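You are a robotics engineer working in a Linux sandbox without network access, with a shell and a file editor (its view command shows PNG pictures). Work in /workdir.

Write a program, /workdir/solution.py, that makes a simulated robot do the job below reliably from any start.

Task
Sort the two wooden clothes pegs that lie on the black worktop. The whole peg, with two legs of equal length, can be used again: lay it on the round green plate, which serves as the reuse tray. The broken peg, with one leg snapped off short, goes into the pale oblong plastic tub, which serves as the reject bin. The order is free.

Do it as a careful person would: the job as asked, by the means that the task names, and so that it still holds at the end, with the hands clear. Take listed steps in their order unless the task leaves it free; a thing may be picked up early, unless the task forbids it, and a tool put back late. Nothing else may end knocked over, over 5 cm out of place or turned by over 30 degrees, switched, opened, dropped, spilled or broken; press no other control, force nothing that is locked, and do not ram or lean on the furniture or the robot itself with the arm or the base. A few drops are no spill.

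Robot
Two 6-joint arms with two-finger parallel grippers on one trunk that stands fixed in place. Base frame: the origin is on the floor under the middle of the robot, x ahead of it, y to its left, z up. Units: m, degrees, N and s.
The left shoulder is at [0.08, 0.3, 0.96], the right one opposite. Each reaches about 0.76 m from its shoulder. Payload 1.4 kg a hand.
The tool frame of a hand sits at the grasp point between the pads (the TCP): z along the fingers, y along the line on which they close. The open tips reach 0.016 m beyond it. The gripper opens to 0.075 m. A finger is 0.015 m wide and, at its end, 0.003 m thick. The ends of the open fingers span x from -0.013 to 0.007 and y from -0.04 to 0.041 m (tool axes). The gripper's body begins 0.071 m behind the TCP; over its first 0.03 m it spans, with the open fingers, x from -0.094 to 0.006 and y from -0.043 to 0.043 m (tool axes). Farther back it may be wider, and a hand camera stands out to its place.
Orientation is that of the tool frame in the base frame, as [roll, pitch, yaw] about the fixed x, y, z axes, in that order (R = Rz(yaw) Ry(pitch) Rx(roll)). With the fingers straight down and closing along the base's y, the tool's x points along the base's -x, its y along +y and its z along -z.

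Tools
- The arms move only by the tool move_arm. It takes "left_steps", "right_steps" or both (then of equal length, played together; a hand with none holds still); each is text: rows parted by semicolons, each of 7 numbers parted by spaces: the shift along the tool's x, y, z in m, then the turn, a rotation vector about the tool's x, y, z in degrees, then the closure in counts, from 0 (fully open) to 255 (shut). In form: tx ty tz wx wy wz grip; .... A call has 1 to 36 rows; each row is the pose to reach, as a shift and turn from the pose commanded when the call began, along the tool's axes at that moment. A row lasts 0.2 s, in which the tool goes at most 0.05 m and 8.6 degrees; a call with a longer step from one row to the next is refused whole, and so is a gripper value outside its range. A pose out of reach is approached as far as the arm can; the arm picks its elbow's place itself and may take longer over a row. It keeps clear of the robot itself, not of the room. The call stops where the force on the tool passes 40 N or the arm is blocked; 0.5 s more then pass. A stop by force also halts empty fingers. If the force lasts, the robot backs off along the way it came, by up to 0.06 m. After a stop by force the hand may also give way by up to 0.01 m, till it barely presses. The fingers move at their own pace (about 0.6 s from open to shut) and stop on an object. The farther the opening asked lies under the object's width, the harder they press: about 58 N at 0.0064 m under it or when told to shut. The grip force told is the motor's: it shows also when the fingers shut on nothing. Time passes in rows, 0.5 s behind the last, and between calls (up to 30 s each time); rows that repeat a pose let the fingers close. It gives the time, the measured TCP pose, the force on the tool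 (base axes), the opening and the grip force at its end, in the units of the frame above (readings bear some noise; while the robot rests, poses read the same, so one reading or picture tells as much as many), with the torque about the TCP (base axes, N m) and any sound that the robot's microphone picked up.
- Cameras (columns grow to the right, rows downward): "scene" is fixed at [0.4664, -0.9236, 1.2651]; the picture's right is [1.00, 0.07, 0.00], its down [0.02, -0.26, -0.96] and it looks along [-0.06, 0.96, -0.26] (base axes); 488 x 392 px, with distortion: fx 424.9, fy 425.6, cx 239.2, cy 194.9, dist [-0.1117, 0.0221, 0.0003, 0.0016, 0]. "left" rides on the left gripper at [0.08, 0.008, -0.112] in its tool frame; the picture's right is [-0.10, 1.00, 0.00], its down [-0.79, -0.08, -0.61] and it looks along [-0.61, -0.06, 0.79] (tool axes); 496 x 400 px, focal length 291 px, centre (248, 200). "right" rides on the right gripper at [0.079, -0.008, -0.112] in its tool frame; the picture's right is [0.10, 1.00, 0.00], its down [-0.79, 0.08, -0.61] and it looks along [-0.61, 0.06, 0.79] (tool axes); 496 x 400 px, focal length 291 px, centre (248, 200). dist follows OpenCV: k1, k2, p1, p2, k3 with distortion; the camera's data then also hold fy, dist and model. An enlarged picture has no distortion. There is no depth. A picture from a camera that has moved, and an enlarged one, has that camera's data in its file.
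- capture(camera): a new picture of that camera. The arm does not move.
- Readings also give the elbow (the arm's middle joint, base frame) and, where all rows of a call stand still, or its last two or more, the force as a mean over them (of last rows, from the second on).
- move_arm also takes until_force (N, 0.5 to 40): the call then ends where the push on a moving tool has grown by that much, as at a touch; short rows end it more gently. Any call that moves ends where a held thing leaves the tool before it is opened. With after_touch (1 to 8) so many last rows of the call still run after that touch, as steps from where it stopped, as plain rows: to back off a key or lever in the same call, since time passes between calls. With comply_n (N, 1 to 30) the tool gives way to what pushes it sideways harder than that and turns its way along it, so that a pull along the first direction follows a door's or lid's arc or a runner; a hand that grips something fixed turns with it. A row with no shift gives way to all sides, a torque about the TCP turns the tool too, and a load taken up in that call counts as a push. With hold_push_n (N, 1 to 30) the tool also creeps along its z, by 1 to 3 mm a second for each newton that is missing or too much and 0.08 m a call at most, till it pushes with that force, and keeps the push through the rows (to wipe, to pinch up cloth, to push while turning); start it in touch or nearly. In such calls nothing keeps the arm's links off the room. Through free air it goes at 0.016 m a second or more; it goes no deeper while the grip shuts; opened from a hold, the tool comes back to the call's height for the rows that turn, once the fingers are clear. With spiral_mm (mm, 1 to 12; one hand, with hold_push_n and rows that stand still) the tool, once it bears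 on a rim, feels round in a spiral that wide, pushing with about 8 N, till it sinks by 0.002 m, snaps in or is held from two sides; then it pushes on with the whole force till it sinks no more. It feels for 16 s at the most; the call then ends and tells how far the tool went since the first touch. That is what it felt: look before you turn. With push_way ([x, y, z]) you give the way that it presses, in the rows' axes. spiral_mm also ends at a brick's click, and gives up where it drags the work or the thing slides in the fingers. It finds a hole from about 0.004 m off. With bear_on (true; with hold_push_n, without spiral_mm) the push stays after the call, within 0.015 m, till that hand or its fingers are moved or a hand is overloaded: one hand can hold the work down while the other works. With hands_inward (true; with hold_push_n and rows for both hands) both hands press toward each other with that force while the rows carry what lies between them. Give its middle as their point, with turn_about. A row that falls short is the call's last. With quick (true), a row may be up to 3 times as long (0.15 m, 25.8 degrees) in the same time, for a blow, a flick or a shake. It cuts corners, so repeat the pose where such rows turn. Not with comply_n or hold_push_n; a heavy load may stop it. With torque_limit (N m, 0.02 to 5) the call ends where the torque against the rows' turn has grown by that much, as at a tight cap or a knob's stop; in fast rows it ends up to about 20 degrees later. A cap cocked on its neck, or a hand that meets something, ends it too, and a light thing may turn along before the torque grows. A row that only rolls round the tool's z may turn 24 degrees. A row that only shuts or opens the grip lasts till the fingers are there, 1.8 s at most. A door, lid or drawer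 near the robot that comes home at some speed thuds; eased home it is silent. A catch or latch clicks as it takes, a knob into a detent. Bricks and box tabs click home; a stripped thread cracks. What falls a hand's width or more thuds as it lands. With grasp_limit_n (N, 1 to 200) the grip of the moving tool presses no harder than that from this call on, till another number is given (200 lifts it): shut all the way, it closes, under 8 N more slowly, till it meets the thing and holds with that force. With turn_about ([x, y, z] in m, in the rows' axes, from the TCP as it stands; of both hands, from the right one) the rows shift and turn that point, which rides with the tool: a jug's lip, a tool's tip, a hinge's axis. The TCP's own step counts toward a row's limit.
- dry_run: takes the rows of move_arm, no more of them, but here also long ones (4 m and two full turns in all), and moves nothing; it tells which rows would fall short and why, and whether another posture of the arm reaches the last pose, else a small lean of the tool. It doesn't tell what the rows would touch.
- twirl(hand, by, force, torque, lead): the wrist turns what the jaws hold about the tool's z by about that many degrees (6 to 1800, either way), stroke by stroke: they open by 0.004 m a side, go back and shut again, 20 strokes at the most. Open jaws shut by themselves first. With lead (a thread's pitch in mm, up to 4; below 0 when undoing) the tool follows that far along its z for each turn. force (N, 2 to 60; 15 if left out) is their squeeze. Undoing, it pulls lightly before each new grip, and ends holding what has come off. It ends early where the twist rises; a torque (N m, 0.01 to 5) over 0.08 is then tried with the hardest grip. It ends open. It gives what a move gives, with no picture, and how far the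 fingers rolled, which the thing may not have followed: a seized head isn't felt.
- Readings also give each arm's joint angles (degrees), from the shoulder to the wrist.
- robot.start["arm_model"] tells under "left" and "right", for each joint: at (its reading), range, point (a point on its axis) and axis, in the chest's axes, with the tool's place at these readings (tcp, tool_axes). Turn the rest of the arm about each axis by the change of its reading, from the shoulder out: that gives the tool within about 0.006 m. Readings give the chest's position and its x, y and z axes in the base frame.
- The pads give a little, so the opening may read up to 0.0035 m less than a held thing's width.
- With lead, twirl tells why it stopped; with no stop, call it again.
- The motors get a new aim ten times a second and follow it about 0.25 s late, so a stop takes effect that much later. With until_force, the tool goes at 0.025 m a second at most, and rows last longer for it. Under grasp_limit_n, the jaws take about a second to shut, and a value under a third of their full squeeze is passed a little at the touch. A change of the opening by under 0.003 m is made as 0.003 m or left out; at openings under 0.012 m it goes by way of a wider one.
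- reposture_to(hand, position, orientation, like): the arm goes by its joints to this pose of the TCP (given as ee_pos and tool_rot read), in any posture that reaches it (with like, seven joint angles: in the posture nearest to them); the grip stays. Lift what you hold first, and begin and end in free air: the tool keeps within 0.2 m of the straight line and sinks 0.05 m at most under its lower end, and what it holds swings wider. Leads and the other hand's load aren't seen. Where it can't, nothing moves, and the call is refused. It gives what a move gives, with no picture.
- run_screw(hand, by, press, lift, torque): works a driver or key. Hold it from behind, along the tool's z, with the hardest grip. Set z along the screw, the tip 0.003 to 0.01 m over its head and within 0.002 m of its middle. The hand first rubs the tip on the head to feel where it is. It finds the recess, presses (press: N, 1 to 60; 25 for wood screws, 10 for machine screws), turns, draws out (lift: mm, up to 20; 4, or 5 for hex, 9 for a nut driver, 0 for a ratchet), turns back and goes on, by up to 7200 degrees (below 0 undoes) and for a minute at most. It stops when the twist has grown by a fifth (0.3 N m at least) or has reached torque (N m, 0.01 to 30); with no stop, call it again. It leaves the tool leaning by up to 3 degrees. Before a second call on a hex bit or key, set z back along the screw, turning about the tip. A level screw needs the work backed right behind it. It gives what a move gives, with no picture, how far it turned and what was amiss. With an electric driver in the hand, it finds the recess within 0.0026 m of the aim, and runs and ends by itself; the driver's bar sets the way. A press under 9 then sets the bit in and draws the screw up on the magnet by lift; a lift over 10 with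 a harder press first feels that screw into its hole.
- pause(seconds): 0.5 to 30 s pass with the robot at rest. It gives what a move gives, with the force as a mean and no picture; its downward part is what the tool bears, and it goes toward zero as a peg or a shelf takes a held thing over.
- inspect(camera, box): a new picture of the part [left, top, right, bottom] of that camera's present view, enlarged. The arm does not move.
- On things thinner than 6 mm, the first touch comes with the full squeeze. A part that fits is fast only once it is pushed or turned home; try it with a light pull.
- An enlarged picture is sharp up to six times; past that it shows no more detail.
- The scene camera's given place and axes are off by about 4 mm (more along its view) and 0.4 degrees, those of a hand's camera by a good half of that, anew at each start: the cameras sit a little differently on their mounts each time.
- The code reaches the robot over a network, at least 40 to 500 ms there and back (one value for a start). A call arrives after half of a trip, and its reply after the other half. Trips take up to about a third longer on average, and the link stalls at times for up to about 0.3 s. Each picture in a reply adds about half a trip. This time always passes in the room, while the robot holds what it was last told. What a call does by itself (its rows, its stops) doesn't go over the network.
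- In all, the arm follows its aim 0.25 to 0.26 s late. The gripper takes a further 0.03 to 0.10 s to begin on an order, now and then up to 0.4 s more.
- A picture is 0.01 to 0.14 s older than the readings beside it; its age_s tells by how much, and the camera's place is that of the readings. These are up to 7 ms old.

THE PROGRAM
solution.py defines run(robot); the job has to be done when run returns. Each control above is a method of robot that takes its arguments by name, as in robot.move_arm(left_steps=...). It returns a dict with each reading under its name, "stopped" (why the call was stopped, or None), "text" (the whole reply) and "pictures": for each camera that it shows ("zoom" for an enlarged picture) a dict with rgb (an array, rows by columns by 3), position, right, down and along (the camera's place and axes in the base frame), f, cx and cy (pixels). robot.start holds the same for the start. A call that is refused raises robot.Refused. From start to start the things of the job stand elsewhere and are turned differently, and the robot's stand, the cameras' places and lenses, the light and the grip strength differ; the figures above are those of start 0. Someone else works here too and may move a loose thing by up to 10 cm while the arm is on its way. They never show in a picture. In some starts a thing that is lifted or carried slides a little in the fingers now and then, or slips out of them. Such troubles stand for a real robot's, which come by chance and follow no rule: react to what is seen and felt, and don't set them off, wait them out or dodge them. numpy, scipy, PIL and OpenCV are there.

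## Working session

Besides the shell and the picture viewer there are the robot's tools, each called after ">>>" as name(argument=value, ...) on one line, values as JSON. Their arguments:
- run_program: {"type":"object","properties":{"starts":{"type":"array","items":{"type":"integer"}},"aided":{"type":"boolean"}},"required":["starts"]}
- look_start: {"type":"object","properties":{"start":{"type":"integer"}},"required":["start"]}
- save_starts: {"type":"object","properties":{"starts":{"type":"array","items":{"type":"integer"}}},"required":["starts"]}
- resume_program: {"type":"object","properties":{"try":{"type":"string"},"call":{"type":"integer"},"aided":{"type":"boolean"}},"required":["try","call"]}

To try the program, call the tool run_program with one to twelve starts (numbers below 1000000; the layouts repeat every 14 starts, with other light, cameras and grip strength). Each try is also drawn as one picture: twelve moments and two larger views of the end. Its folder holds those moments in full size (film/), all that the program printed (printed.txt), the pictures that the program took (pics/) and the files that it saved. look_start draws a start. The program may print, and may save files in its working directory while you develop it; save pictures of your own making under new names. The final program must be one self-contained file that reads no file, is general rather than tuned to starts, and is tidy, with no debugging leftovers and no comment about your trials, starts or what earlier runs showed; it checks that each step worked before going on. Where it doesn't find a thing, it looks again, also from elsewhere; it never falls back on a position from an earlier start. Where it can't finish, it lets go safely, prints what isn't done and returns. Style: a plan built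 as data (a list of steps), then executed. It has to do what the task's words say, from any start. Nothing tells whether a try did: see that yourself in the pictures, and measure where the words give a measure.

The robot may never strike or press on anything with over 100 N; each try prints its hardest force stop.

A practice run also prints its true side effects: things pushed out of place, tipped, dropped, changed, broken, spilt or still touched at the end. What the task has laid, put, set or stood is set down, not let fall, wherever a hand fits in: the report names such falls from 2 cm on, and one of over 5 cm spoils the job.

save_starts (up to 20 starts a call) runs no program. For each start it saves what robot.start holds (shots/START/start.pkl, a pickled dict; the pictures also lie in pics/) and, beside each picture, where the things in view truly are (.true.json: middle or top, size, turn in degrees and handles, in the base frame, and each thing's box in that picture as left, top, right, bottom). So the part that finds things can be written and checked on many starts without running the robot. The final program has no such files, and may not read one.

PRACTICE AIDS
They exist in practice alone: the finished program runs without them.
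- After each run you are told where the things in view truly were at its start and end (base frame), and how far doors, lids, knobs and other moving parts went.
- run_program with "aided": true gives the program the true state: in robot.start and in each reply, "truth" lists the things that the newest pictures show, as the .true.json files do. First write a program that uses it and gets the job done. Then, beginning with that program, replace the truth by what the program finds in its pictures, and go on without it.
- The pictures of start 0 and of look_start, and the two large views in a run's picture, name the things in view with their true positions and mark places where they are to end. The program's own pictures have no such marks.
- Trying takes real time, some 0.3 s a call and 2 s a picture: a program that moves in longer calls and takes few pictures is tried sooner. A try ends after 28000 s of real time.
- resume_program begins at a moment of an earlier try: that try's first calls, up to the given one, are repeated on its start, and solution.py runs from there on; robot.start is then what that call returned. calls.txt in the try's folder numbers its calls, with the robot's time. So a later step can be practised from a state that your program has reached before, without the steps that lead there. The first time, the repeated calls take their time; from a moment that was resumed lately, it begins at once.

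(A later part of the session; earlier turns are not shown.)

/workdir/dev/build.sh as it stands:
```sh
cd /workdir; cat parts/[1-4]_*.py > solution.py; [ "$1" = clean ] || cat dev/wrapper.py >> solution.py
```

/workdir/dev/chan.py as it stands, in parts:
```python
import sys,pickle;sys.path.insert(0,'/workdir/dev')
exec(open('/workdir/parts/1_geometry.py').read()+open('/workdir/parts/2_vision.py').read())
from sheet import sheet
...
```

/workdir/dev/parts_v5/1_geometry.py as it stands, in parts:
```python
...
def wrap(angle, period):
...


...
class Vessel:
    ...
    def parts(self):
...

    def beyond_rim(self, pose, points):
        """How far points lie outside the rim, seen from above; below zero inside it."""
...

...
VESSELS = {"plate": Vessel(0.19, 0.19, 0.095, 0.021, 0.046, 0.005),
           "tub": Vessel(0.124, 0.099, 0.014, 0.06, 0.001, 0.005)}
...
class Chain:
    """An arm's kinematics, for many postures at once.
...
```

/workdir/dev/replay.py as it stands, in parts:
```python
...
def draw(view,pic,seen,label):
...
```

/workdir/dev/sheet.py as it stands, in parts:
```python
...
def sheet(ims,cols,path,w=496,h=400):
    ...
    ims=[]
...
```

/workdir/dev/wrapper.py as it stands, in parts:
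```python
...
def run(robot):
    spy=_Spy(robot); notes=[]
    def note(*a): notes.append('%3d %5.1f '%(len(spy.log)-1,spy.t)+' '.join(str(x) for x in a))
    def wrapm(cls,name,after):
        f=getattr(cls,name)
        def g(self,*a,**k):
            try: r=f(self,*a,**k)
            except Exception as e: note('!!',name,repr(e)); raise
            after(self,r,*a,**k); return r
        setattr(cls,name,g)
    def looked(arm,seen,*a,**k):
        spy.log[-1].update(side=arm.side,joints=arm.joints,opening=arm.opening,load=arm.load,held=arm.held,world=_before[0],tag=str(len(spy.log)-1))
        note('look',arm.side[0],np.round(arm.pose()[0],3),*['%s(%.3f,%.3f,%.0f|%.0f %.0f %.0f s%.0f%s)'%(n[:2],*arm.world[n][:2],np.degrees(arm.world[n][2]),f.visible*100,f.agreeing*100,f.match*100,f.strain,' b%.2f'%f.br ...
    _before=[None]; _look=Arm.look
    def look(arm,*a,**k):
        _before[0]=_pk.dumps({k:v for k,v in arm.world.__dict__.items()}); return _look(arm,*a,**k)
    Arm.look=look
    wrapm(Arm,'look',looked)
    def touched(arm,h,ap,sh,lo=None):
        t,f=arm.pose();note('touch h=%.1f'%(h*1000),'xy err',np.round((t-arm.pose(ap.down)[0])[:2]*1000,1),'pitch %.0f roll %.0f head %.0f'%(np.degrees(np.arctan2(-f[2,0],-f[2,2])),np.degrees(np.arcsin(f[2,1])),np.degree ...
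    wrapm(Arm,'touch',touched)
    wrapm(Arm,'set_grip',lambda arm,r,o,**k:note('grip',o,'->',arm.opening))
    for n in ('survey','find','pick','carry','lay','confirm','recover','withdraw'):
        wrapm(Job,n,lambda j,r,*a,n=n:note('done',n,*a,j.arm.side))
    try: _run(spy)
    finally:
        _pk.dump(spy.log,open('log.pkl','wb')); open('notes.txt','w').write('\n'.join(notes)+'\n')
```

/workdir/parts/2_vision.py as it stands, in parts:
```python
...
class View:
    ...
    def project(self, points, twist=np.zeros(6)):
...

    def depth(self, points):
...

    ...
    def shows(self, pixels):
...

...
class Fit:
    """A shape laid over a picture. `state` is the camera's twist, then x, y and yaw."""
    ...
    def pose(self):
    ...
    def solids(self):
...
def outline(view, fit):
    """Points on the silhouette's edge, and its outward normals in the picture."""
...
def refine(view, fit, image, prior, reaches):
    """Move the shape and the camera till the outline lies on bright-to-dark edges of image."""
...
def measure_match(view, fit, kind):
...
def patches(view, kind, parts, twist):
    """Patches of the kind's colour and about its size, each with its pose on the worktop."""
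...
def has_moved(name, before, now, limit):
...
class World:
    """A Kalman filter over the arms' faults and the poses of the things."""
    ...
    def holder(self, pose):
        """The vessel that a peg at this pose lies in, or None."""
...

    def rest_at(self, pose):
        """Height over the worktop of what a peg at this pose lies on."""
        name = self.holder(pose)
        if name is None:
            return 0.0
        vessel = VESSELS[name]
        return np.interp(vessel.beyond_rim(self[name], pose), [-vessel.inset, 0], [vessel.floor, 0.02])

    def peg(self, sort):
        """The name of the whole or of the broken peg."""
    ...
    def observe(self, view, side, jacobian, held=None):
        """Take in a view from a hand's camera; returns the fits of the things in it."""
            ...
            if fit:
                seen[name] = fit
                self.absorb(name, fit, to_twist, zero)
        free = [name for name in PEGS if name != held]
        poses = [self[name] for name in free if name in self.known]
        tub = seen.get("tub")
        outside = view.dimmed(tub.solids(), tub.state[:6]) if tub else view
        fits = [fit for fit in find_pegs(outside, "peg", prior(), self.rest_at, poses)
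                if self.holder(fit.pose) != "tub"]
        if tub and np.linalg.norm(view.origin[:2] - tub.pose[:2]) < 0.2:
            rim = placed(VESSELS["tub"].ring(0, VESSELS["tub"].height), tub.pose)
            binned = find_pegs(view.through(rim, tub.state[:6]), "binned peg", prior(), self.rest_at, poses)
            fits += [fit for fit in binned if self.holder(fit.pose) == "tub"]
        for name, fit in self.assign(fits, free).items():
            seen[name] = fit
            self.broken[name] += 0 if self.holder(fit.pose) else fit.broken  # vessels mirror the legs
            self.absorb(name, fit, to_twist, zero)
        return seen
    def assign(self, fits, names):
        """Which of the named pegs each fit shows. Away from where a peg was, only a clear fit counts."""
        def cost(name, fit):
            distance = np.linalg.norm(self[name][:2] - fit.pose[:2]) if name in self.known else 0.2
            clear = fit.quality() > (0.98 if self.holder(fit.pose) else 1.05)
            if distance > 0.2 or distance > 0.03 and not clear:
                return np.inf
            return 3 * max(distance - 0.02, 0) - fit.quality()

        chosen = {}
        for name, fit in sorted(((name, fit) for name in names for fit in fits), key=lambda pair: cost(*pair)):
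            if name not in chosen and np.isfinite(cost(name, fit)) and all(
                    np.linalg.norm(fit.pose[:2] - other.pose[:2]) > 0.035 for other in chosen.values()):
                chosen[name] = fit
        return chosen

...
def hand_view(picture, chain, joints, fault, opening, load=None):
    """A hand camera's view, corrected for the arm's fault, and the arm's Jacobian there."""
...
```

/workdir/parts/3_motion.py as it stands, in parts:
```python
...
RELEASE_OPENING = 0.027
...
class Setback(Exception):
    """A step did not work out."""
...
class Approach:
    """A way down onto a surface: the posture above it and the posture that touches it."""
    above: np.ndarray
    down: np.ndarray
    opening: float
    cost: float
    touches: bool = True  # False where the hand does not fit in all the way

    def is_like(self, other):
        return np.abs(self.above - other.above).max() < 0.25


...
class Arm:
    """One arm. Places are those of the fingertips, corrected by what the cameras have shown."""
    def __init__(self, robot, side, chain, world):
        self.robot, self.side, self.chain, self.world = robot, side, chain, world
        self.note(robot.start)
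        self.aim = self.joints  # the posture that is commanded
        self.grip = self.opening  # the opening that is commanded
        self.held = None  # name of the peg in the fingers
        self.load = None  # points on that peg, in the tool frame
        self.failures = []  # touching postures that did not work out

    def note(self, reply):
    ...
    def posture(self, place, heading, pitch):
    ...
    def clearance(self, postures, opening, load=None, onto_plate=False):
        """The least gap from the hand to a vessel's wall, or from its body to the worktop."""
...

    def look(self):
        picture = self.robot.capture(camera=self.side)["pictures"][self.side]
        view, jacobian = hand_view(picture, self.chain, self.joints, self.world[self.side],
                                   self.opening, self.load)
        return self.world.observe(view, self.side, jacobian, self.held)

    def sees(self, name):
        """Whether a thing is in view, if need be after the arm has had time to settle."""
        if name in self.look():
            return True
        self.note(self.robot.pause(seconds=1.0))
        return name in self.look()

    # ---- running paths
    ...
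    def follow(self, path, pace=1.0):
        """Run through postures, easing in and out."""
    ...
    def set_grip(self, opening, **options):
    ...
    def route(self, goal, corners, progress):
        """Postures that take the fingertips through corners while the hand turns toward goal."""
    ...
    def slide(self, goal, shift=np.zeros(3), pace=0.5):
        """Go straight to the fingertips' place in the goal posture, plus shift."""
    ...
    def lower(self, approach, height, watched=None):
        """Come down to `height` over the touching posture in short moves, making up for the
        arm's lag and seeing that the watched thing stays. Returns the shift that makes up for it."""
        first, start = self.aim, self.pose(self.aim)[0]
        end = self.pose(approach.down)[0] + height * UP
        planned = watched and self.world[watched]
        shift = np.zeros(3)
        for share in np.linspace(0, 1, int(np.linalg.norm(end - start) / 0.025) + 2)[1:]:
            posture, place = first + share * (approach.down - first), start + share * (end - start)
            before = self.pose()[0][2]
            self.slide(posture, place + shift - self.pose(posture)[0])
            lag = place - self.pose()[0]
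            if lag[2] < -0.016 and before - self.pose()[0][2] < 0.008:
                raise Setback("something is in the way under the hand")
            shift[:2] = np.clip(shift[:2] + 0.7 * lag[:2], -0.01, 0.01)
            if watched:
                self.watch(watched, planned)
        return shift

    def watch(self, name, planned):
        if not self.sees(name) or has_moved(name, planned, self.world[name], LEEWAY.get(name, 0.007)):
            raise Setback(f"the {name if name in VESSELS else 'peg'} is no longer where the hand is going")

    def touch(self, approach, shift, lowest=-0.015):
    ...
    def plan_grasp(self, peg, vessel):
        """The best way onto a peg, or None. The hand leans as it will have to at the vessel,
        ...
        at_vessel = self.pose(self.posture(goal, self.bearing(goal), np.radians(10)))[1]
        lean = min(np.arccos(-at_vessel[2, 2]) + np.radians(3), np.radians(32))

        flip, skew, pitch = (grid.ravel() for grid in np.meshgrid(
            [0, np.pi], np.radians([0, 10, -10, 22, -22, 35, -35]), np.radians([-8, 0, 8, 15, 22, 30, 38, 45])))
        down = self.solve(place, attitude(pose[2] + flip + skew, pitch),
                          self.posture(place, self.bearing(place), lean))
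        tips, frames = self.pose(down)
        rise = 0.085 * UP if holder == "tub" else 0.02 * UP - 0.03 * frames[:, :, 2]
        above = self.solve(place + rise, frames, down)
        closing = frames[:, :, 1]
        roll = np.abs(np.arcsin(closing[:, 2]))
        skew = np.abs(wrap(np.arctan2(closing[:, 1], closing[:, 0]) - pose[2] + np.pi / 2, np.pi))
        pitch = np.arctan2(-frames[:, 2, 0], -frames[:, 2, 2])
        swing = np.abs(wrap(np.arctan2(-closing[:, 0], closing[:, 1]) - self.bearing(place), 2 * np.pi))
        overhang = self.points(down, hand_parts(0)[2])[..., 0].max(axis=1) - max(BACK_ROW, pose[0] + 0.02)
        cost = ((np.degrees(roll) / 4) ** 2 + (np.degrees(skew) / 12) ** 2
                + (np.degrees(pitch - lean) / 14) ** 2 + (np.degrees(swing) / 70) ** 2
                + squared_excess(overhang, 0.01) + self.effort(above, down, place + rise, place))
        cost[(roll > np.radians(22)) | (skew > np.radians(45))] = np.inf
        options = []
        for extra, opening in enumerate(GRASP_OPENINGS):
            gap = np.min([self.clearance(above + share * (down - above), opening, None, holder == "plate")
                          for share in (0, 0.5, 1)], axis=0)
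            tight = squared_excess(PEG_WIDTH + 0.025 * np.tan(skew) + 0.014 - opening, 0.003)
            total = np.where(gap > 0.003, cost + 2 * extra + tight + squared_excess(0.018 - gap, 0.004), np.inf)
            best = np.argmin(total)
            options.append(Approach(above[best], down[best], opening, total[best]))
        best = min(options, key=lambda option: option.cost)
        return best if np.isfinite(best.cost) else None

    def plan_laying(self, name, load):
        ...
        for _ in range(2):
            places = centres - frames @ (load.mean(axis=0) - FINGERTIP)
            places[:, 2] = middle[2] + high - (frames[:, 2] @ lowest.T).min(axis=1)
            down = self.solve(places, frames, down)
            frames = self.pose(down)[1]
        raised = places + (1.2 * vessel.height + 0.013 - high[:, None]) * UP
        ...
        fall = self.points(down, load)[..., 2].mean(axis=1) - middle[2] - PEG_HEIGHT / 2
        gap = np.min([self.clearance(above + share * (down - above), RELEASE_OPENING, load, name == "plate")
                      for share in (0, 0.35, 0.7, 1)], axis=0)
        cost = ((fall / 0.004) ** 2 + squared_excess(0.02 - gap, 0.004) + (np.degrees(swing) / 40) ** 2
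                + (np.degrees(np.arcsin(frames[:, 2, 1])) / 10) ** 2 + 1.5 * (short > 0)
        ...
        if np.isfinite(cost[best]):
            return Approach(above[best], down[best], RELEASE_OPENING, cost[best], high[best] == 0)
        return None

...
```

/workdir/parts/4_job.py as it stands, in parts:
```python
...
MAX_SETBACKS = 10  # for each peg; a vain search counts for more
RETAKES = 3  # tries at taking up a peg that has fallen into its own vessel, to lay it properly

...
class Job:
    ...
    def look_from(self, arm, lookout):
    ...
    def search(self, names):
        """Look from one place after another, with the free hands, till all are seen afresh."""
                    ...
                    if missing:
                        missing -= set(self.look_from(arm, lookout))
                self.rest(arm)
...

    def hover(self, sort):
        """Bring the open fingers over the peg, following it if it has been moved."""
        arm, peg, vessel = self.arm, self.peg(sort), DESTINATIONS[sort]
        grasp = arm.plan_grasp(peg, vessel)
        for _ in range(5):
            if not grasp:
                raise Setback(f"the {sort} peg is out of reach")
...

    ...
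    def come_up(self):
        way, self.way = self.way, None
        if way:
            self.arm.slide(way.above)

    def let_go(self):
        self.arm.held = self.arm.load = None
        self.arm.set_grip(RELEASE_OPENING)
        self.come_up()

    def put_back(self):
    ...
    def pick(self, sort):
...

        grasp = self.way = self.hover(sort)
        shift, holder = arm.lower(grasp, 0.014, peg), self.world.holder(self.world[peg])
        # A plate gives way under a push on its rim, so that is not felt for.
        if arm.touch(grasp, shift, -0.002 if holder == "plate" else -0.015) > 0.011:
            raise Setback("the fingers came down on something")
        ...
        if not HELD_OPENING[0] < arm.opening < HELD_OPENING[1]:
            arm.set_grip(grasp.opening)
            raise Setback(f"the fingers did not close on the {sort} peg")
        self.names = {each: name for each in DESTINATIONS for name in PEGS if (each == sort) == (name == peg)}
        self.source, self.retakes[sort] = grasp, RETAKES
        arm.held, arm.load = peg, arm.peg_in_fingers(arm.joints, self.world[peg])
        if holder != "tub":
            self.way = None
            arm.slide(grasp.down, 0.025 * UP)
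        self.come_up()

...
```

>>> resume_program(try="017_start32", call=36, aided=true)

```text
start 32: the program ran to its end; ended at 69 s after 2 calls; force stops 0; side effects: food tub is still touched; picture: runs/018_start32/film.png
truly, at the start (base frame, m): wooden clothes peg middle [0.411, 0.047, 0.914], turned 100.0 degrees; side plate top [0.529, -0.115, 0.915], turned 87.0 degrees; broken clothes peg middle [0.538, -0.446, 0.915], turned -154.0 degrees; empty food tub middle [0.432, -0.311, 0.94], turned -25.0 degrees; double oven main temperature dial middle [0.35, 0.475, 0.798], turned to 0.0 degrees (shut 0.0, open 260.0); double oven main function dial middle [0.35, 0.575, 0.798], turned to 0.0 degrees (shut 0.0, open 180.0)
truly, at the end (base frame, m): wooden clothes peg middle [0.532, -0.114, 0.919], turned 23.0 degrees; side plate top [0.529, -0.115, 0.915], turned 87.0 degrees; broken clothes peg middle [0.538, -0.446, 0.915], turned -154.0 degrees; empty food tub middle [0.46, -0.381, 0.94], turned -26.0 degrees; electric kettle middle [0.705, -0.547, 1.024], turned 90.0 degrees; kettle base middle [0.705, -0.578, 0.921], turned 90.0 degrees; kettle lid middle [0.704, -0.575, 1.125], turned to -0.0 degrees (shut 0.0, open 82.0); kettle switch middle [0.802, -0.523, 0.948], turned to 0.0 degrees (shut 0.0, open 14.0); orange canister middle [0.7, -0.195, 0.971], turned -76.0 degrees; wooden canister lid middle [0.7, -0.195, 1.034], turned -90.0 degrees; side plate middle [0.529, -0.115, 0.921], turned 87.0 degrees; kettle cord middle [0.87, -0.449, 0.974]; double oven main temperature dial middle [0.35, 0.475, 0.798], turned to 0.0 degrees (shut 0.0, open 260.0); espresso machine cord middle [0.898, -0.517, 0.949];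 orange canister middle [0.7, -0.096, 0.971], turned -76.0 degrees; wooden canister lid middle [0.7, -0.096, 1.034], turned -90.0 degrees
truly, parts that move: double oven main temperature dial turns from 0 (shut) to 260 (open) degrees: 0 at the start, 0 to 0 on the way, 0 at the end; double oven main function dial turns from 0 (shut) to 180 (open) degrees: 0 at the start, 0 to 0 on the way, 0 at the end; pan top drawer slides from 0 (shut) to 445 (open) mm: 0 at the start, 0 to 0 on the way, 0 at the end; pan middle drawer slides from 0 (shut) to 445 (open) mm: 0 at the start, 0 to 0 on the way, 0 at the end; kettle lid turns from 0 (shut) to 82 (open) degrees: -0 at the start, -0 to -0 on the way, -0 at the end; kettle switch turns from 0 (shut) to 14 (open) degrees: 0 at the start, 0 to 0 on the way, 0 at the end
62.8 [0.517, -0.1263, 0.982] [-2.6, -1.6, -2.3] [([0.432, -0.311, 0.94], -25.0)]
66.4 [0.5133, -0.4383, 0.9811] [-5.1, 3.4, 0.2] [([0.46, -0.38, 0.94], -26.0)]
69.0 [0.5133, -0.4385, 0.9811] [-5.0, 3.1, 1.6] [([0.46, -0.381, 0.94], -26.0)]
```

```bash
cd /workdir && python - <<'E'
import pickle,numpy as np
from scipy.spatial.transform import Rotation
L=pickle.load(open('/workdir/runs/017_start32/log.pkl','rb'))
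R=Rotation.from_euler('xyz',L[35]['right_tool_rot'],degrees=True).as_matrix()
rows=np.array([r.split() for r in L[37]['args']['right_steps'].split(';')],float)
rows[:,:3]+=np.minimum(np.arange(1,len(rows)+1)/3,1)[:,None]*(R.T@[-0.01,0,0.06])
rows='; '.join(' '.join('%.5f'%v for v in r[:6])+' %d'%r[6] for r in rows)
open('/workdir/solution.py','w').write('''
def show(r):
    print(r.get('time'),r.get('right_ee_pos'),r.get('right_ft_force'),[(t['centre'],t['yaw']) for t in r.get('truth',[]) if t['name']=='empty food tub' and 'centre' in t])
def run(robot):
    show(robot.start)
    show(robot.move_arm(right_steps=%r))
    show(robot.pause(seconds=2))
'''%rows)
E
```

```text
(no output)
```

>>> resume_program(try="017_start32", call=36, aided=true)

```text
start 32: the program ran to its end; ended at 67 s after 2 calls; force stops 0; side effects: none; picture: runs/019_start32/film.png
truly, at the start (base frame, m): wooden clothes peg middle [0.411, 0.047, 0.914], turned 100.0 degrees; side plate top [0.529, -0.115, 0.915], turned 87.0 degrees; broken clothes peg middle [0.538, -0.446, 0.915], turned -154.0 degrees; empty food tub middle [0.432, -0.311, 0.94], turned -25.0 degrees; double oven main temperature dial middle [0.35, 0.475, 0.798], turned to 0.0 degrees (shut 0.0, open 260.0); double oven main function dial middle [0.35, 0.575, 0.798], turned to 0.0 degrees (shut 0.0, open 180.0)
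truly, at the end (base frame, m): wooden clothes peg middle [0.532, -0.114, 0.919], turned 23.0 degrees; side plate top [0.529, -0.115, 0.915], turned 87.0 degrees; broken clothes peg middle [0.538, -0.446, 0.915], turned -154.0 degrees; empty food tub middle [0.432, -0.311, 0.94], turned -25.0 degrees; side plate middle [0.529, -0.115, 0.921], turned 87.0 degrees; wooden canister lid middle [0.7, -0.096, 1.034], turned -90.0 degrees; wooden canister lid middle [0.7, -0.195, 1.034], turned -90.0 degrees; orange canister middle [0.7, -0.096, 0.971], turned -76.0 degrees; orange canister middle [0.7, -0.195, 0.971], turned -76.0 degrees; wooden canister lid middle [0.7, 0.003, 1.034], turned -90.0 degrees; orange canister middle [0.7, 0.003, 0.971], turned -76.0 degrees; pan top drawer middle [0.569, -0.109, 0.744], slid to 0.0 (shut 0.0, open 0.445); hob front left knob middle [0.46, 0.4, 0.93], turned to 0.0 degrees (shut 0.0, open 160.0); hob back left knob middle [0.577, 0.4, 0.93], turned to 0.0 degrees (shut 0.0, open 160.0)
truly, parts that move: double oven main temperature dial turns from 0 (shut) to 260 (open) degrees: 0 at the start, 0 to 0 on the way, 0 at the end; double oven main function dial turns from 0 (shut) to 180 (open) degrees: 0 at the start, 0 to 0 on the way, 0 at the end; pan top drawer slides from 0 (shut) to 445 (open) mm: 0 at the start, 0 to 0 on the way, 0 at the end; hob front left knob turns from 0 (shut) to 160 (open) degrees: 0 at the start, 0 to 0 on the way, 0 at the end; hob back left knob turns from 0 (shut) to 160 (open) degrees: 0 at the start, 0 to 0 on the way, 0 at the end
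62.8 [0.5168, -0.1262, 0.9817] [-3.9, -2.3, -1.5] [([0.432, -0.311, 0.94], -25.0)]
64.0 [0.5054, -0.1431, 1.0157] [6.5, 3.3, 2.0] [([0.432, -0.311, 0.94], -25.0)]
66.6 [0.5073, -0.1427, 1.0178] [6.6, 2.8, 3.0] [([0.432, -0.311, 0.94], -25.0)]
```

```bash
cd /workdir && cat parts/[1-4]_*.py > solution.py && python - <<'E'
import pickle
L=pickle.load(open('/workdir/runs/017_start32/log.pkl','rb'))
base={k:L[0][k] for k in ('arm_model','chest position','chest axes')}
open('/workdir/solution.py','a').write('''
def show(r):
    print(r.get('time'),r.get('right_ee_pos'),r.get('right_ft_force'),[(t['centre'],t['yaw']) for t in r.get('truth',[]) if t['name']=='empty food tub' and 'centre' in t])
def run(robot):
    chains={s:Chain(%r,s) for s in SIDES}
    arm=Arm(robot,'right',chains['right'],World(chains)); arm.grip=0.04
    tip=arm.pose()[0]
    goal=arm.posture(np.array([0.52,-0.44,1.04]),np.radians(27),np.radians(30))
    arm.follow(arm.route(goal,[tip,np.r_[tip[:2],1.04],[0.52,-0.44,1.04]],[0,0.2,1]))
    show(robot.pause(seconds=2))
'''%base)
E
```

```text
(no output)
```

>>> resume_program(try="017_start32", call=36, aided=true)

```text
start 32: the program ran to its end; ended at 69 s after 2 calls; force stops 0; side effects: none; picture: runs/020_start32/film.png
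truly, at the start (base frame, m): wooden clothes peg middle [0.411, 0.047, 0.914], turned 100.0 degrees; side plate top [0.529, -0.115, 0.915], turned 87.0 degrees; broken clothes peg middle [0.538, -0.446, 0.915], turned -154.0 degrees; empty food tub middle [0.432, -0.311, 0.94], turned -25.0 degrees; double oven main temperature dial middle [0.35, 0.475, 0.798], turned to 0.0 degrees (shut 0.0, open 260.0); double oven main function dial middle [0.35, 0.575, 0.798], turned to 0.0 degrees (shut 0.0, open 180.0)
truly, at the end (base frame, m): wooden clothes peg middle [0.532, -0.114, 0.919], turned 23.0 degrees; side plate top [0.529, -0.115, 0.915], turned 87.0 degrees; broken clothes peg middle [0.538, -0.446, 0.915], turned -154.0 degrees; empty food tub middle [0.432, -0.311, 0.94], turned -25.0 degrees; electric kettle middle [0.705, -0.547, 1.024], turned 90.0 degrees; kettle lid middle [0.704, -0.575, 1.125], turned to -0.0 degrees (shut 0.0, open 82.0); kettle base middle [0.705, -0.578, 0.921], turned 90.0 degrees; hob front left knob middle [0.46, 0.4, 0.93], turned to 0.0 degrees (shut 0.0, open 160.0); wooden canister lid middle [0.7, -0.195, 1.034], turned -90.0 degrees; kettle switch middle [0.802, -0.523, 0.948], turned to 0.0 degrees (shut 0.0, open 14.0); orange canister middle [0.7, -0.195, 0.971], turned -76.0 degrees; side plate middle [0.529, -0.115, 0.921], turned 87.0 degrees; brew head clamp lever middle [0.655, -0.763, 1.182], turned to 0.0 degrees (shut 0.0, open 80.0); kettle cord middle [0.87, -0.449, 0.974]; hob back left knob middle [0.577, 0.4, 0.93], turned to 0.0 degrees (shut 0.0, open 160.0); wooden canister lid middle [0.7, -0.096, 1.034], turned -90.0 degrees
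truly, parts that move: double oven main temperature dial turns from 0 (shut) to 260 (open) degrees: 0 at the start, 0 to 0 on the way, 0 at the end; double oven main function dial turns from 0 (shut) to 180 (open) degrees: 0 at the start, 0 to 0 on the way, 0 at the end; pan top drawer slides from 0 (shut) to 445 (open) mm: 0 at the start, 0 to 0 on the way, 0 at the end; hob front left knob turns from 0 (shut) to 160 (open) degrees: 0 at the start, 0 to 0 on the way, 0 at the end; hob back left knob turns from 0 (shut) to 160 (open) degrees: 0 at the start, 0 to 0 on the way, 0 at the end; kettle lid turns from 0 (shut) to 82 (open) degrees: -0 at the start, -0 to -0 on the way, -0 at the end; kettle switch turns from 0 (shut) to 14 (open) degrees: 0 at the start, 0 to 0 on the way, 0 at the end; brew head clamp lever turns from 0 (shut) to 80 (open) degrees: 0 at the start, 0 to 0 on the way, 0 at the end
69.4 [0.5093, -0.4422, 1.0537] [-4.7, 2.8, -3.1] [([0.432, -0.311, 0.94], -25.0)]
```

```bash
cd /workdir && python - <<'E'
import pickle,numpy as np
L=pickle.load(open('/workdir/runs/017_start32/log.pkl','rb'))
rows=L[37]['args']['right_steps'].split(';')
open('/workdir/solution.py','w').write('''
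import pickle
def show(r):
    print(r.get('time'),r.get('right_ee_pos'),r.get('right_ft_force'),r.get('right_joint angles'),[(t['centre'],t['yaw']) for t in r.get('truth',[]) if t['name']=='empty food tub' and 'centre' in t])
def run(robot):
    show(robot.move_arm(right_steps=%r))
    show(robot.pause(seconds=3))
    robot.capture(camera='scene')
'''%';'.join(rows[:9]))
E
```

```text
(no output)
```

>>> resume_program(try="017_start32", call=36, aided=true)

```text
start 32: the program ran to its end; ended at 69 s after 3 calls; force stops 0; side effects: none; picture: runs/021_start32/film.png
truly, at the start (base frame, m): wooden clothes peg middle [0.411, 0.047, 0.914], turned 100.0 degrees; side plate top [0.529, -0.115, 0.915], turned 87.0 degrees; broken clothes peg middle [0.538, -0.446, 0.915], turned -154.0 degrees; empty food tub middle [0.432, -0.311, 0.94], turned -25.0 degrees; double oven main temperature dial middle [0.35, 0.475, 0.798], turned to 0.0 degrees (shut 0.0, open 260.0); double oven main function dial middle [0.35, 0.575, 0.798], turned to 0.0 degrees (shut 0.0, open 180.0)
truly, at the end (base frame, m): wooden clothes peg middle [0.532, -0.114, 0.919], turned 23.0 degrees; side plate top [0.529, -0.115, 0.915], turned 87.0 degrees; broken clothes peg middle [0.538, -0.446, 0.915], turned -154.0 degrees; empty food tub middle [0.457, -0.375, 0.94], turned -24.0 degrees; wooden canister lid middle [0.7, -0.195, 1.034], turned -90.0 degrees; orange canister middle [0.7, -0.195, 0.971], turned -76.0 degrees; side plate middle [0.529, -0.115, 0.921], turned 87.0 degrees; electric kettle middle [0.705, -0.547, 1.024], turned 90.0 degrees; kettle base middle [0.705, -0.578, 0.921], turned 90.0 degrees; hob front left knob middle [0.46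, 0.4, 0.93], turned to 0.0 degrees (shut 0.0, open 160.0); kettle lid middle [0.704, -0.575, 1.125], turned to -0.0 degrees (shut 0.0, open 82.0); wooden canister lid middle [0.7, -0.096, 1.034], turned -90.0 degrees; orange canister middle [0.7, -0.096, 0.971], turned -76.0 degrees; kettle switch middle [0.802, -0.523, 0.948], turned to 0.0 degrees (shut 0.0, open 14.0); pan top drawer middle [0.569, -0.109, 0.744], slid to 0.0 (shut 0.0, open 0.445); kettle cord middle [0.87, -0.449, 0.974]
truly, parts that move: double oven main temperature dial turns from 0 (shut) to 260 (open) degrees: 0 at the start, 0 to 0 on the way, 0 at the end; double oven main function dial turns from 0 (shut) to 180 (open) degrees: 0 at the start, 0 to 0 on the way, 0 at the end; pan top drawer slides from 0 (shut) to 445 (open) mm: 0 at the start, 0 to 0 on the way, 0 at the end; hob front left knob turns from 0 (shut) to 160 (open) degrees: 0 at the start, 0 to 0 on the way, 0 at the end; hob back left knob turns from 0 (shut) to 160 (open) degrees: 0 at the start, 0 to 0 on the way, 0 at the end; kettle lid turns from 0 (shut) to 82 (open) degrees: -0 at the start, -0 to -0 on the way, -0 at the end; kettle switch turns from 0 (shut) to 14 (open) degrees: 0 at the start, 0 to 0 on the way, 0 at the end
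65.2 [0.5135, -0.3578, 1.002] [-8.2, 1.9, -5.1] [-8.0, 40.9, 0.0, 43.0, 80.9, 80.2, -31.7] [([0.457, -0.375, 0.94], -24.0)]
68.8 [0.5134, -0.3583, 1.0025] [-2.2, 0.4, -1.9] [-8.0, 40.9, 0.0, 42.9, 81.0, 80.2, -31.7] [([0.457, -0.375, 0.94], -24.0)]
```

```bash
cd /workdir && export OMP_NUM_THREADS=1 OPENBLAS_NUM_THREADS=1 && sh dev/build.sh clean && cat > dev/refind.py <<'E'
# how often is a vessel found again when the belief about it is 5-10 cm off?
import sys;sys.path.insert(0,'/workdir/dev')
import replay as R, numpy as np, pickle
from multiprocessing import Pool
KIND=sys.argv[1];NAME={'tub':'empty food tub','plate':'side plate'}[KIND]
def job(run):
    L=pickle.load(open('/workdir/runs/'+run+'/log.pkl','rb'));ch={s:R.Chain(L[0],s) for s in R.SIDES};out=[];T=None
    rng=np.random.default_rng(1)
    for i,r in enumerate(L[:120]):
        for t in r.get('truth',[]):
            if t['name']==NAME and 'centre' in t: T=np.r_[t['centre'][:2],np.radians(t['yaw'])]
        if 'joints' not in r or T is None: continue
        W=R.World(ch);W.__dict__.update(pickle.loads(r['world']))
        side=r['side'];view,J=R.hand_view(r['pictures'][side],ch[side],r['joints'],W[side],r['opening'],r['load'])
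        d=R.VESSELS[KIND].beyond_rim(T,view.pivot)
        if d>.16 or view.pivot[2]>1.05 or KIND not in W.known: continue
        fit=R.Fit(R.VESSELS[KIND].parts(),np.r_[np.zeros(6),T])
        if view.depth(np.vstack(fit.solids())).min()<.03: vis=-1
        else: vis=view.shows(view.project(R.outline(view,fit)[0])).mean()
        a=rng.uniform(0,7);W.mean[W.slot[KIND]]+=np.r_[rng.uniform(.05,.1)*np.array([np.cos(a),np.sin(a)]),rng.normal(0,.1)]
        seen=W.observe(view,side,J,r['held']);err=np.linalg.norm(W[KIND][:2]-T[:2])
        out.append((run,i,d,view.pivot[2],vis,0 if KIND not in seen else 1 if err<.02 else -1))
    return out
if __name__=='__main__':
    import glob,os
    runs=[os.path.basename(p) for a in sys.argv[2:] for p in sorted(glob.glob('/workdir/runs/'+a+'*')) if os.path.exists(p+'/log.pkl')]
    A=sum(Pool(2).map(job,runs,1),[]);pickle.dump(A,open('/tmp/refind.pkl','wb'))
    for lo,hi in ((-2,0),(0,.15),(.15,.25),(.25,.35),(.35,.45),(.45,.6),(.6,1.1)):
        B=[a for a in A if lo<=a[4]<hi];print('visible',lo,hi,'n',len(B),'found',sum(a[5]==1 for a in B),'wrong',sum(a[5]==-1 for a in B))
    print('missed:',' '.join('%s:%d(d%.0f z%.2f v%.2f)'%(a[0],a[1],a[2]*1e3,a[3],a[4]) for a in A if a[5]!=1 and a[4]>.35)[:1500])
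    print('wrong:',' '.join('%s:%d(v%.2f)'%(a[0],a[1],a[4]) for a in A if a[5]==-1)[:800])
E
time python dev/refind.py tub 016 017_start32 013
```

```text
visible -2 0 n 11 found 0 wrong 0
visible 0 0.15 n 5 found 0 wrong 0
visible 0.15 0.25 n 12 found 0 wrong 0
visible 0.25 0.35 n 8 found 1 wrong 1
visible 0.35 0.45 n 16 found 6 wrong 0
visible 0.45 0.6 n 42 found 35 wrong 1
visible 0.6 1.1 n 102 found 92 wrong 0
missed: 016_start35:31(d159 z0.94 v0.36) 016_start36:25(d129 z0.94 v0.56) 016_start36:27(d130 z0.92 v0.44) 016_start36:31(d129 z0.92 v0.44) 016_start36:35(d130 z0.97 v0.43) 016_start37:67(d-46 z0.92 v0.79) 016_start40:25(d149 z0.94 v0.59) 016_start40:27(d148 z0.93 v0.41) 016_start40:31(d146 z0.92 v0.40) 016_start40:39(d82 z0.96 v0.48) 016_start40:41(d76 z0.94 v0.38) 016_start40:62(d-43 z0.92 v0.77) 017_start32:61(d-2 z1.03 v0.90) 017_start32:73(d-4 z1.05 v0.68) 017_start32:75(d-4 z1.05 v0.68) 017_start32:77(d-5 z1.03 v0.88) 017_start32:89(d-4 z1.01 v0.90) 017_start32:91(d-10 z1.00 v0.86) 017_start32:93(d1 z1.00 v0.83) 013_start21:65(d-48 z0.91 v0.77) 013_start22:25(d128 z0.94 v0.54) 013_start22:27(d128 z0.93 v0.46) 013_start22:31(d128 z0.92 v0.44) 013_start22:35(d128 z0.97 v0.42) 013_start24:41(d82 z0.96 v0.53) 013_start24:43(d76 z0.94 v0.49) 013_start24:45(d74 z0.93 v0.39)
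wrong: 016_start36:25(v0.56) 016_start39:45(v0.34)
real	0m35.134s
user	1m6.846s
sys	0m0.687s
```

```bash
cd /workdir && export OMP_NUM_THREADS=1 OPENBLAS_NUM_THREADS=1 && cat > dev/dbgtub.py <<'E'
import sys;sys.path.insert(0,'/workdir/dev')
import replay as R, numpy as np, pickle,cv2
from sheet import sheet
ims=[]
for a in sys.argv[1:]:
    run,i=a.split(':');i=int(i)
    L=pickle.load(open('/workdir/runs/'+run+'/log.pkl','rb'));ch={s:R.Chain(L[0],s) for s in R.SIDES}
    T=[np.r_[t['centre'][:2],np.radians(t['yaw'])] for r in L[:i+1] for t in r.get('truth',[]) if t['name']=='empty food tub' and 'centre' in t][-1]
    r=L[i];W=R.World(ch);W.__dict__.update(pickle.loads(r['world']));side=r['side']
    view,J=R.hand_view(r['pictures'][side],ch[side],r['joints'],W[side],r['opening'],r['load'])
    prior=(np.zeros(6),np.diag(1/np.r_[[.003]*3,[.01]*3]**2));parts=R.VESSELS['tub'].parts()
    f=R.measure_match(view,R.refine(view,R.Fit(parts,np.r_[np.zeros(6),T]),view.channels['tub'],prior,(14,9,6,4,3)),'tub')
    print(a,'true',np.round(T,3),'fit v%.2f a%.2f m%.2f'%(f.visible,f.agreeing,f.match),'mindepth %.3f'%view.depth(np.vstack(f.solids())).min())
    for pose,patch,size in R.patches(view,'tub',parts,np.zeros(6)):
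        s=[]
        for yaw in np.arange(0,np.pi,np.pi/4):
            g=R.refine(view,R.Fit(parts,np.r_[np.zeros(6),pose[:2],yaw]),patch,prior,size*np.array([.4,.25,.15,.08]))
            s.append('(%.0f,%.0f,%.0f v%.2f a%.2f)'%(*(1e3*(g.pose-T)[:2]),np.degrees(R.wrap(g.pose[2]-T[2],np.pi)),g.visible,g.agreeing))
        print('   patch',np.round(1e3*(pose-T)[:2]),'size %.0f'%size,*s)
    ims.append(R.draw(view,r['pictures'][side],{'t':f} if f.visible else {},a))
sheet(ims,min(4,len(ims)),'/workdir/dev/v.png')
E
python dev/dbgtub.py 017_start32:38 016_start40:39 013_start24:41 016_start36:25
```

```text
017_start32:38 true [ 0.46  -0.38  -0.454] fit v0.30 a1.00 m0.94 mindepth 0.069
   patch [156. 346.] size 73 (109,318,-3 v0.43 a0.08) (131,267,75 v0.42 a0.21) (106,318,6 v0.39 a0.06) (123,362,58 v0.42 a0.18)
   patch [ 9. -9.] size 281 (-3,-0,-1 v0.24 a0.91) (24,10,88 v0.43 a0.72) (18,9,-86 v0.40 a0.69) (0,0,-3 v0.30 a1.00)
   patch [241. 588.] size 50 (228,638,61 v0.44 a0.70) (227,637,61 v0.44 a0.70) (216,628,-36 v0.39 a0.66) (211,610,28 v0.42 a0.66)
016_start40:39 true [ 0.526 -0.184 -0.314] fit v0.48 a0.98 m0.94 mindepth 0.212
   patch [-130.   68.] size 228 (-100,82,-11 v0.59 a0.34) (-106,98,76 v0.66 a0.20) (-111,91,-14 v0.58 a0.13) (-102,81,-14 v0.56 a0.26)
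   patch [-169.  -57.] size 244 (-188,-9,11 v0.00 a0.00) (-186,-49,-87 v0.33 a0.37) (-192,-48,-84 v0.31 a0.39) (-174,-44,-3 v0.43 a0.15)
013_start24:41 true [ 0.509 -0.343 -2.321] fit v0.53 a0.92 m0.87 mindepth 0.203
   patch [-191.    7.] size 251 (-251,41,-66 v0.00 a0.00) (-220,29,-29 v0.00 a0.00) (-243,38,25 v0.00 a0.00) (-213,-47,-10 v0.00 a0.00)
   patch [-204.   28.] size 309 (-268,39,-50 v0.00 a0.00) (-240,34,-45 v0.00 a0.00) (-233,33,42 v0.00 a0.00) (-239,41,43 v0.00 a0.00)
016_start36:25 true [ 0.517 -0.205  2.339] fit v0.56 a0.92 m0.86 mindepth 0.215
   patch [-88.  74.] size 174 (-96,86,18 v0.52 a0.13) (-110,100,-88 v0.44 a0.45) (-110,92,-70 v0.51 a0.07) (-96,104,0 v0.50 a0.58)
   patch [-35.  14.] size 116 (-12,7,61 v0.66 a0.37) (-5,26,89 v0.50 a0.93) (-18,-15,-30 v0.71 a0.30) (-6,8,-1 v0.56 a0.98)
   patch [-83. -70.] size 113 (-83,53,9 v0.00 a0.00) (-161,8,-81 v0.00 a0.00) (-279,21,-72 v0.00 a0.00) (-161,-8,-20 v0.00 a0.00)
   patch [-32.  -4.] size 110 (28,-121,57 v0.77 a0.65) (9,-131,-69 v0.89 a0.23) (20,-133,-34 v0.90 a0.51) (34,-127,51 v0.74 a0.67)
```

View /workdir/dev/v.png

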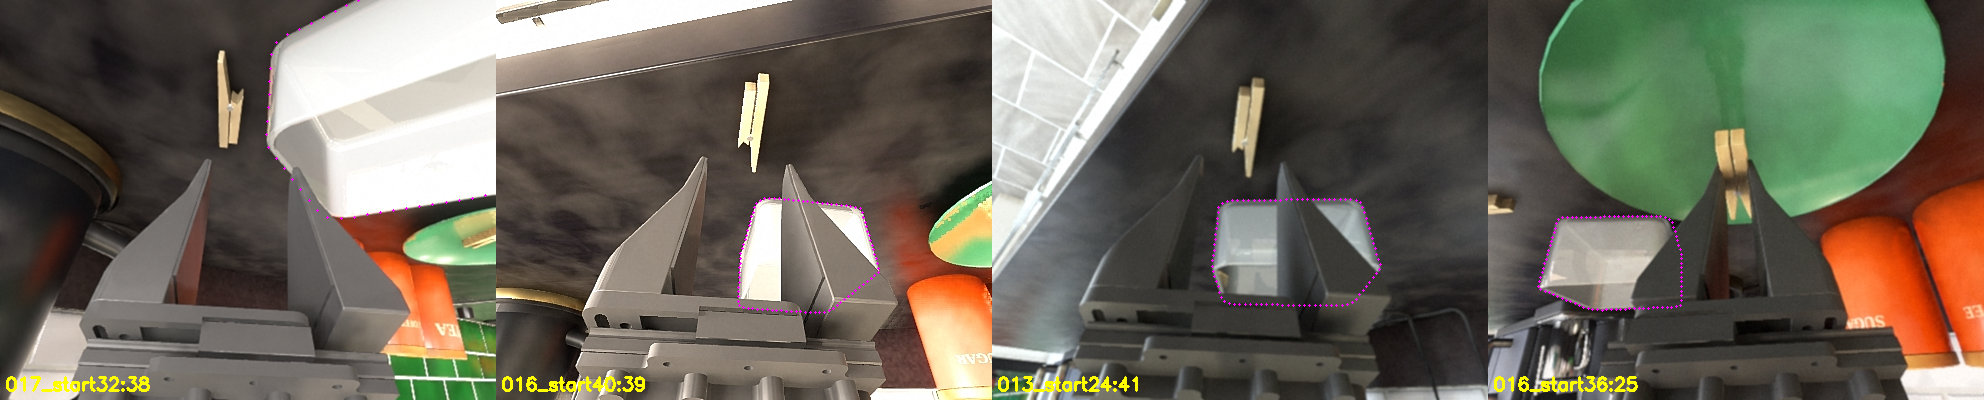

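```bash
cd /workdir && cp -r parts dev/parts_v6 && python - <<'E'
def sub(p,*pairs):
    s=open(p).read()
    for old,new in pairs:
        assert s.count(old)==1,(p,old,s.count(old))
        s=s.replace(old,new)
    open(p,'w').write(s)

sub('parts/2_vision.py',
("""    def rest_at(self, pose):
""","""    def is_by_tub(self, pose):
        \"\"\"Whether the tub, or the tub if someone shifts it, can be in a hand's way at this pose.\"\"\"
        return "tub" in self.known and VESSELS["tub"].beyond_rim(self["tub"], pose) < 0.15

    def is_behind_tub(self, view, pose):
        \"\"\"Whether the line of sight to a peg at this pose runs through the tub.\"\"\"
        line = np.linspace(view.origin, np.r_[pose[:2], WORKTOP + PEG_HEIGHT], 80)
        low = line[line[:, 2] < WORKTOP + VESSELS["tub"].height]
        return "tub" in self.known and VESSELS["tub"].beyond_rim(self["tub"], low).min() < 0.004

    def rest_at(self, pose):
"""),
("""                if self.holder(fit.pose) != "tub"]
""","""                if not self.is_behind_tub(view, fit.pose)]
"""),
("""        \"\"\"Which of the named pegs each fit shows. Away from where a peg was, only a clear fit counts.\"\"\"
        def cost(name, fit):
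""","""        \"\"\"Which of the named pegs each fit shows. Away from where a peg was, only a clear fit counts,
        and a peg in the tub stays there till it has been looked for in vain.\"\"\"
        def cost(name, fit):
            if name in self.known and self.holder(self[name]) == "tub" != self.holder(fit.pose):
                return np.inf
"""))

sub('parts/3_motion.py',
("""    cost: float
    touches: bool""","""    cost: float
    gap: float  # the least clearance on the way
    onto_plate: bool
    touches: bool"""),
("""    def look(self):
""","""    def clearance_down(self, above, down, opening, load, onto_plate):
        \"\"\"The least clearance on each of the ways between two sets of postures.\"\"\"
        return np.min([self.clearance(above + share * (down - above), opening, load, onto_plate)
                       for share in (0, 0.35, 0.7, 1)], axis=0)

    def look(self):
"""),
("""        arm's lag and seeing that the watched thing stays. Returns the shift that makes up for it.\"\"\"
""","""        arm's lag and seeing that the watched thing stays and the way is free. Returns the
        shift that makes up for the lag.\"\"\"
"""),
("""            if watched:
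                self.watch(watched, planned)
        return shift
""","""            if watched:
                self.watch(watched, planned)
                gap = self.clearance_down(posture[None], approach.down, approach.opening, self.load,
                                          approach.onto_plate)[0]
                if gap < min(approach.gap - 0.005, 0.006):
                    raise Setback("the way down is no longer free")
        return shift
"""),
("""        rise = 0.085 * UP if holder == "tub" else 0.02 * UP - 0.03 * frames[:, :, 2]
""","""        rise = 0.02 * UP - 0.03 * frames[:, :, 2]
        if self.world.is_by_tub(pose):  # begin above its rim
            rise = 0.085 * UP + (holder != "tub") * rise * [1, 1, 0]
"""),
("""            gap = np.min([self.clearance(above + share * (down - above), opening, None, holder == "plate")
                          for share in (0, 0.5, 1)], axis=0)
""","""            gap = self.clearance_down(above, down, opening, None, holder == "plate")
"""),
("Approach(above[best], down[best], opening, total[best]))","Approach(above[best], down[best], opening, total[best], gap[best], holder == \"plate\"))"),
("""        gap = np.min([self.clearance(above + share * (down - above), RELEASE_OPENING, load, name == "plate")
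                      for share in (0, 0.35, 0.7, 1)], axis=0)
""","""        gap = self.clearance_down(above, down, RELEASE_OPENING, load, name == "plate")
"""),
("""            return Approach(above[best], down[best], RELEASE_OPENING, cost[best], high[best] == 0)
""","""            return Approach(above[best], down[best], RELEASE_OPENING, cost[best], gap[best],
                            name == "plate", high[best] == 0)
"""),
("""        \"\"\"Whether a thing is in view, if need be after the arm has had time to settle.\"\"\"
        if name in self.look():
            return True
        self.note(self.robot.pause(seconds=1.0))
        return name in self.look()
""","""        \"\"\"Whether a thing is in view, if need be after the arm has had time to settle.\"\"\"
        if name in self.look():
            return True
        self.note(self.robot.pause(seconds=1.0))
        return name in self.look()
"""),
("""        return self.world.observe(view, self.side, jacobian, self.held)
""","""        self.in_view = set(self.world.observe(view, self.side, jacobian, self.held))
        return self.in_view
"""),
("""        self.failures = []""","""        self.in_view = set()  # what the newest picture showed
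        self.failures = []"""))

sub('parts/4_job.py',
("RETAKES = 3  # tries at taking up a peg that has fallen into its own vessel, to lay it properly",
 "RETAKES = {\"plate\": 3, \"tub\": 0}  # tries at laying a peg properly that has slipped into its vessel"),
("grasp, RETAKES\n","grasp, RETAKES[vessel]\n"),
("missing -= set(self.look_from(arm, lookout))","missing -= self.look_from(arm, lookout)"),
("""        grasp = arm.plan_grasp(peg, vessel)
        for _ in range(5):
""","""        grasp, tub_seen = arm.plan_grasp(peg, vessel), False
        for _ in range(6):
"""),
("""            grasp = arm.plan_grasp(peg, vessel)
            if grasp and not has_moved(peg, pose, self.world[peg], 0.012) and grasp.is_like(reached):
""","""            stays = not has_moved(peg, pose, self.world[peg], 0.012)
            if self.world.is_by_tub(self.world[peg]) and not (tub_seen or "tub" in arm.in_view):
                tub_seen, stays = self.search(["tub"]), False
            grasp = arm.plan_grasp(peg, vessel)
            if grasp and stays and grasp.is_like(reached):
"""),
("""        \"\"\"Bring the open fingers over the peg, following it if it has been moved.\"\"\"
""","""        \"\"\"Bring the open fingers over the peg, following it if it has been moved, and make
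        sure of where the tub stands if that is near.\"\"\"
"""),
("""        way, self.way = self.way, None
        if way:
            self.arm.slide(way.above)

    def let_go(self):
        self.arm.held = self.arm.load = None
        self.arm.set_grip(RELEASE_OPENING)
        self.come_up()
""","""        \"\"\"Leave by the way down, with open fingers unless they hold a peg.\"\"\"
        arm, way = self.arm, self.way
        if way:
            if not arm.held and arm.grip < way.opening:
                arm.set_grip(way.opening)
            self.way = None
            arm.slide(way.above)

    def let_go(self):
        self.arm.held = self.arm.load = None
        self.come_up()
"""),
("""        shift, holder = arm.lower(grasp, 0.014, peg), self.world.holder(self.world[peg])
""","""        shift = arm.lower(grasp, 0.014, peg)
"""),
("""-0.002 if holder == "plate" else""","""-0.002 if grasp.onto_plate else"""),
("""            arm.set_grip(grasp.opening)
            raise Setback(f"the fingers did not""","""            raise Setback(f"the fingers did not"""),
("""        if holder != "tub":
            self.way = None
            arm.slide(grasp.down, 0.025 * UP)
""",""))
# the logger wants the fits
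sub('dev/wrapper.py',
("""    Arm.look=look
""","""    Arm.look=look
    _obs=World.observe;_fits=[None]
    def observe(w,*a,**k):
        _fits[0]=_obs(w,*a,**k);return _fits[0]
    World.observe=observe
"""),("for n,f in seen.items()])","for n,f in _fits[0].items()])"))
E
sh dev/build.sh; cat dev/mc2.py | head -50
```

```text
exec(open('/workdir/dev/plantest.py').read().split("if __name__")[0])
for i,p in [(2,[0.659, -0.069, 173.979]),(2,[0.655, -0.047, 179.226]),(2,[0.655, -0.027, 167.757]),(11,[0.669, -0.206, -82.339]),(11,[0.653, -0.255, -69.79]),(11,[0.652, -0.188, -87.98]),(2,[0.675, -0.073, 178.329]),(11,[0.677, -0.254, -86.435]),(11,[0.64,-.226,-84]),(2,[.64,-.1,173])]:
    o=[]
    for low in (42,30):
        T=layout(i);T['tub']=np.array(p)*[1,1,1/57.3];job=mkjob(i,T);arm=job.arms[1];arm.chain.low[2]=np.radians(low)
        g=arm.plan_grasp('second peg','tub');ld=arm.peg_in_fingers(g.down);l=arm.plan_laying('tub',ld)
        o.append('c%.0f %s gap %.0f fall %.0f'%(l.cost,ang(arm,l.down),min(arm.clearance((l.above+s*(l.down-l.above))[None],.027,ld)[0] for s in (0,.35,.7,1))*1e3,(arm.points(l.down[None],ld)[0,:,2].mean()-.9195)*1e3) if l else 'NONE')
    print(i,p,o)
import glob
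for i in (2,11):
    S={}
    for f in glob.glob(f'/workdir/shots/{i}/pics/*.true.json'):
        for t in json.load(open(f))['things']:
            c=t.get('centre')
            if c and .5<c[0]<.8 and -.55<c[1]<.2 and c[2]>.91 and 'size' in t: S[t['name'],tuple(c)]=t['size']
    print(i,S)
```

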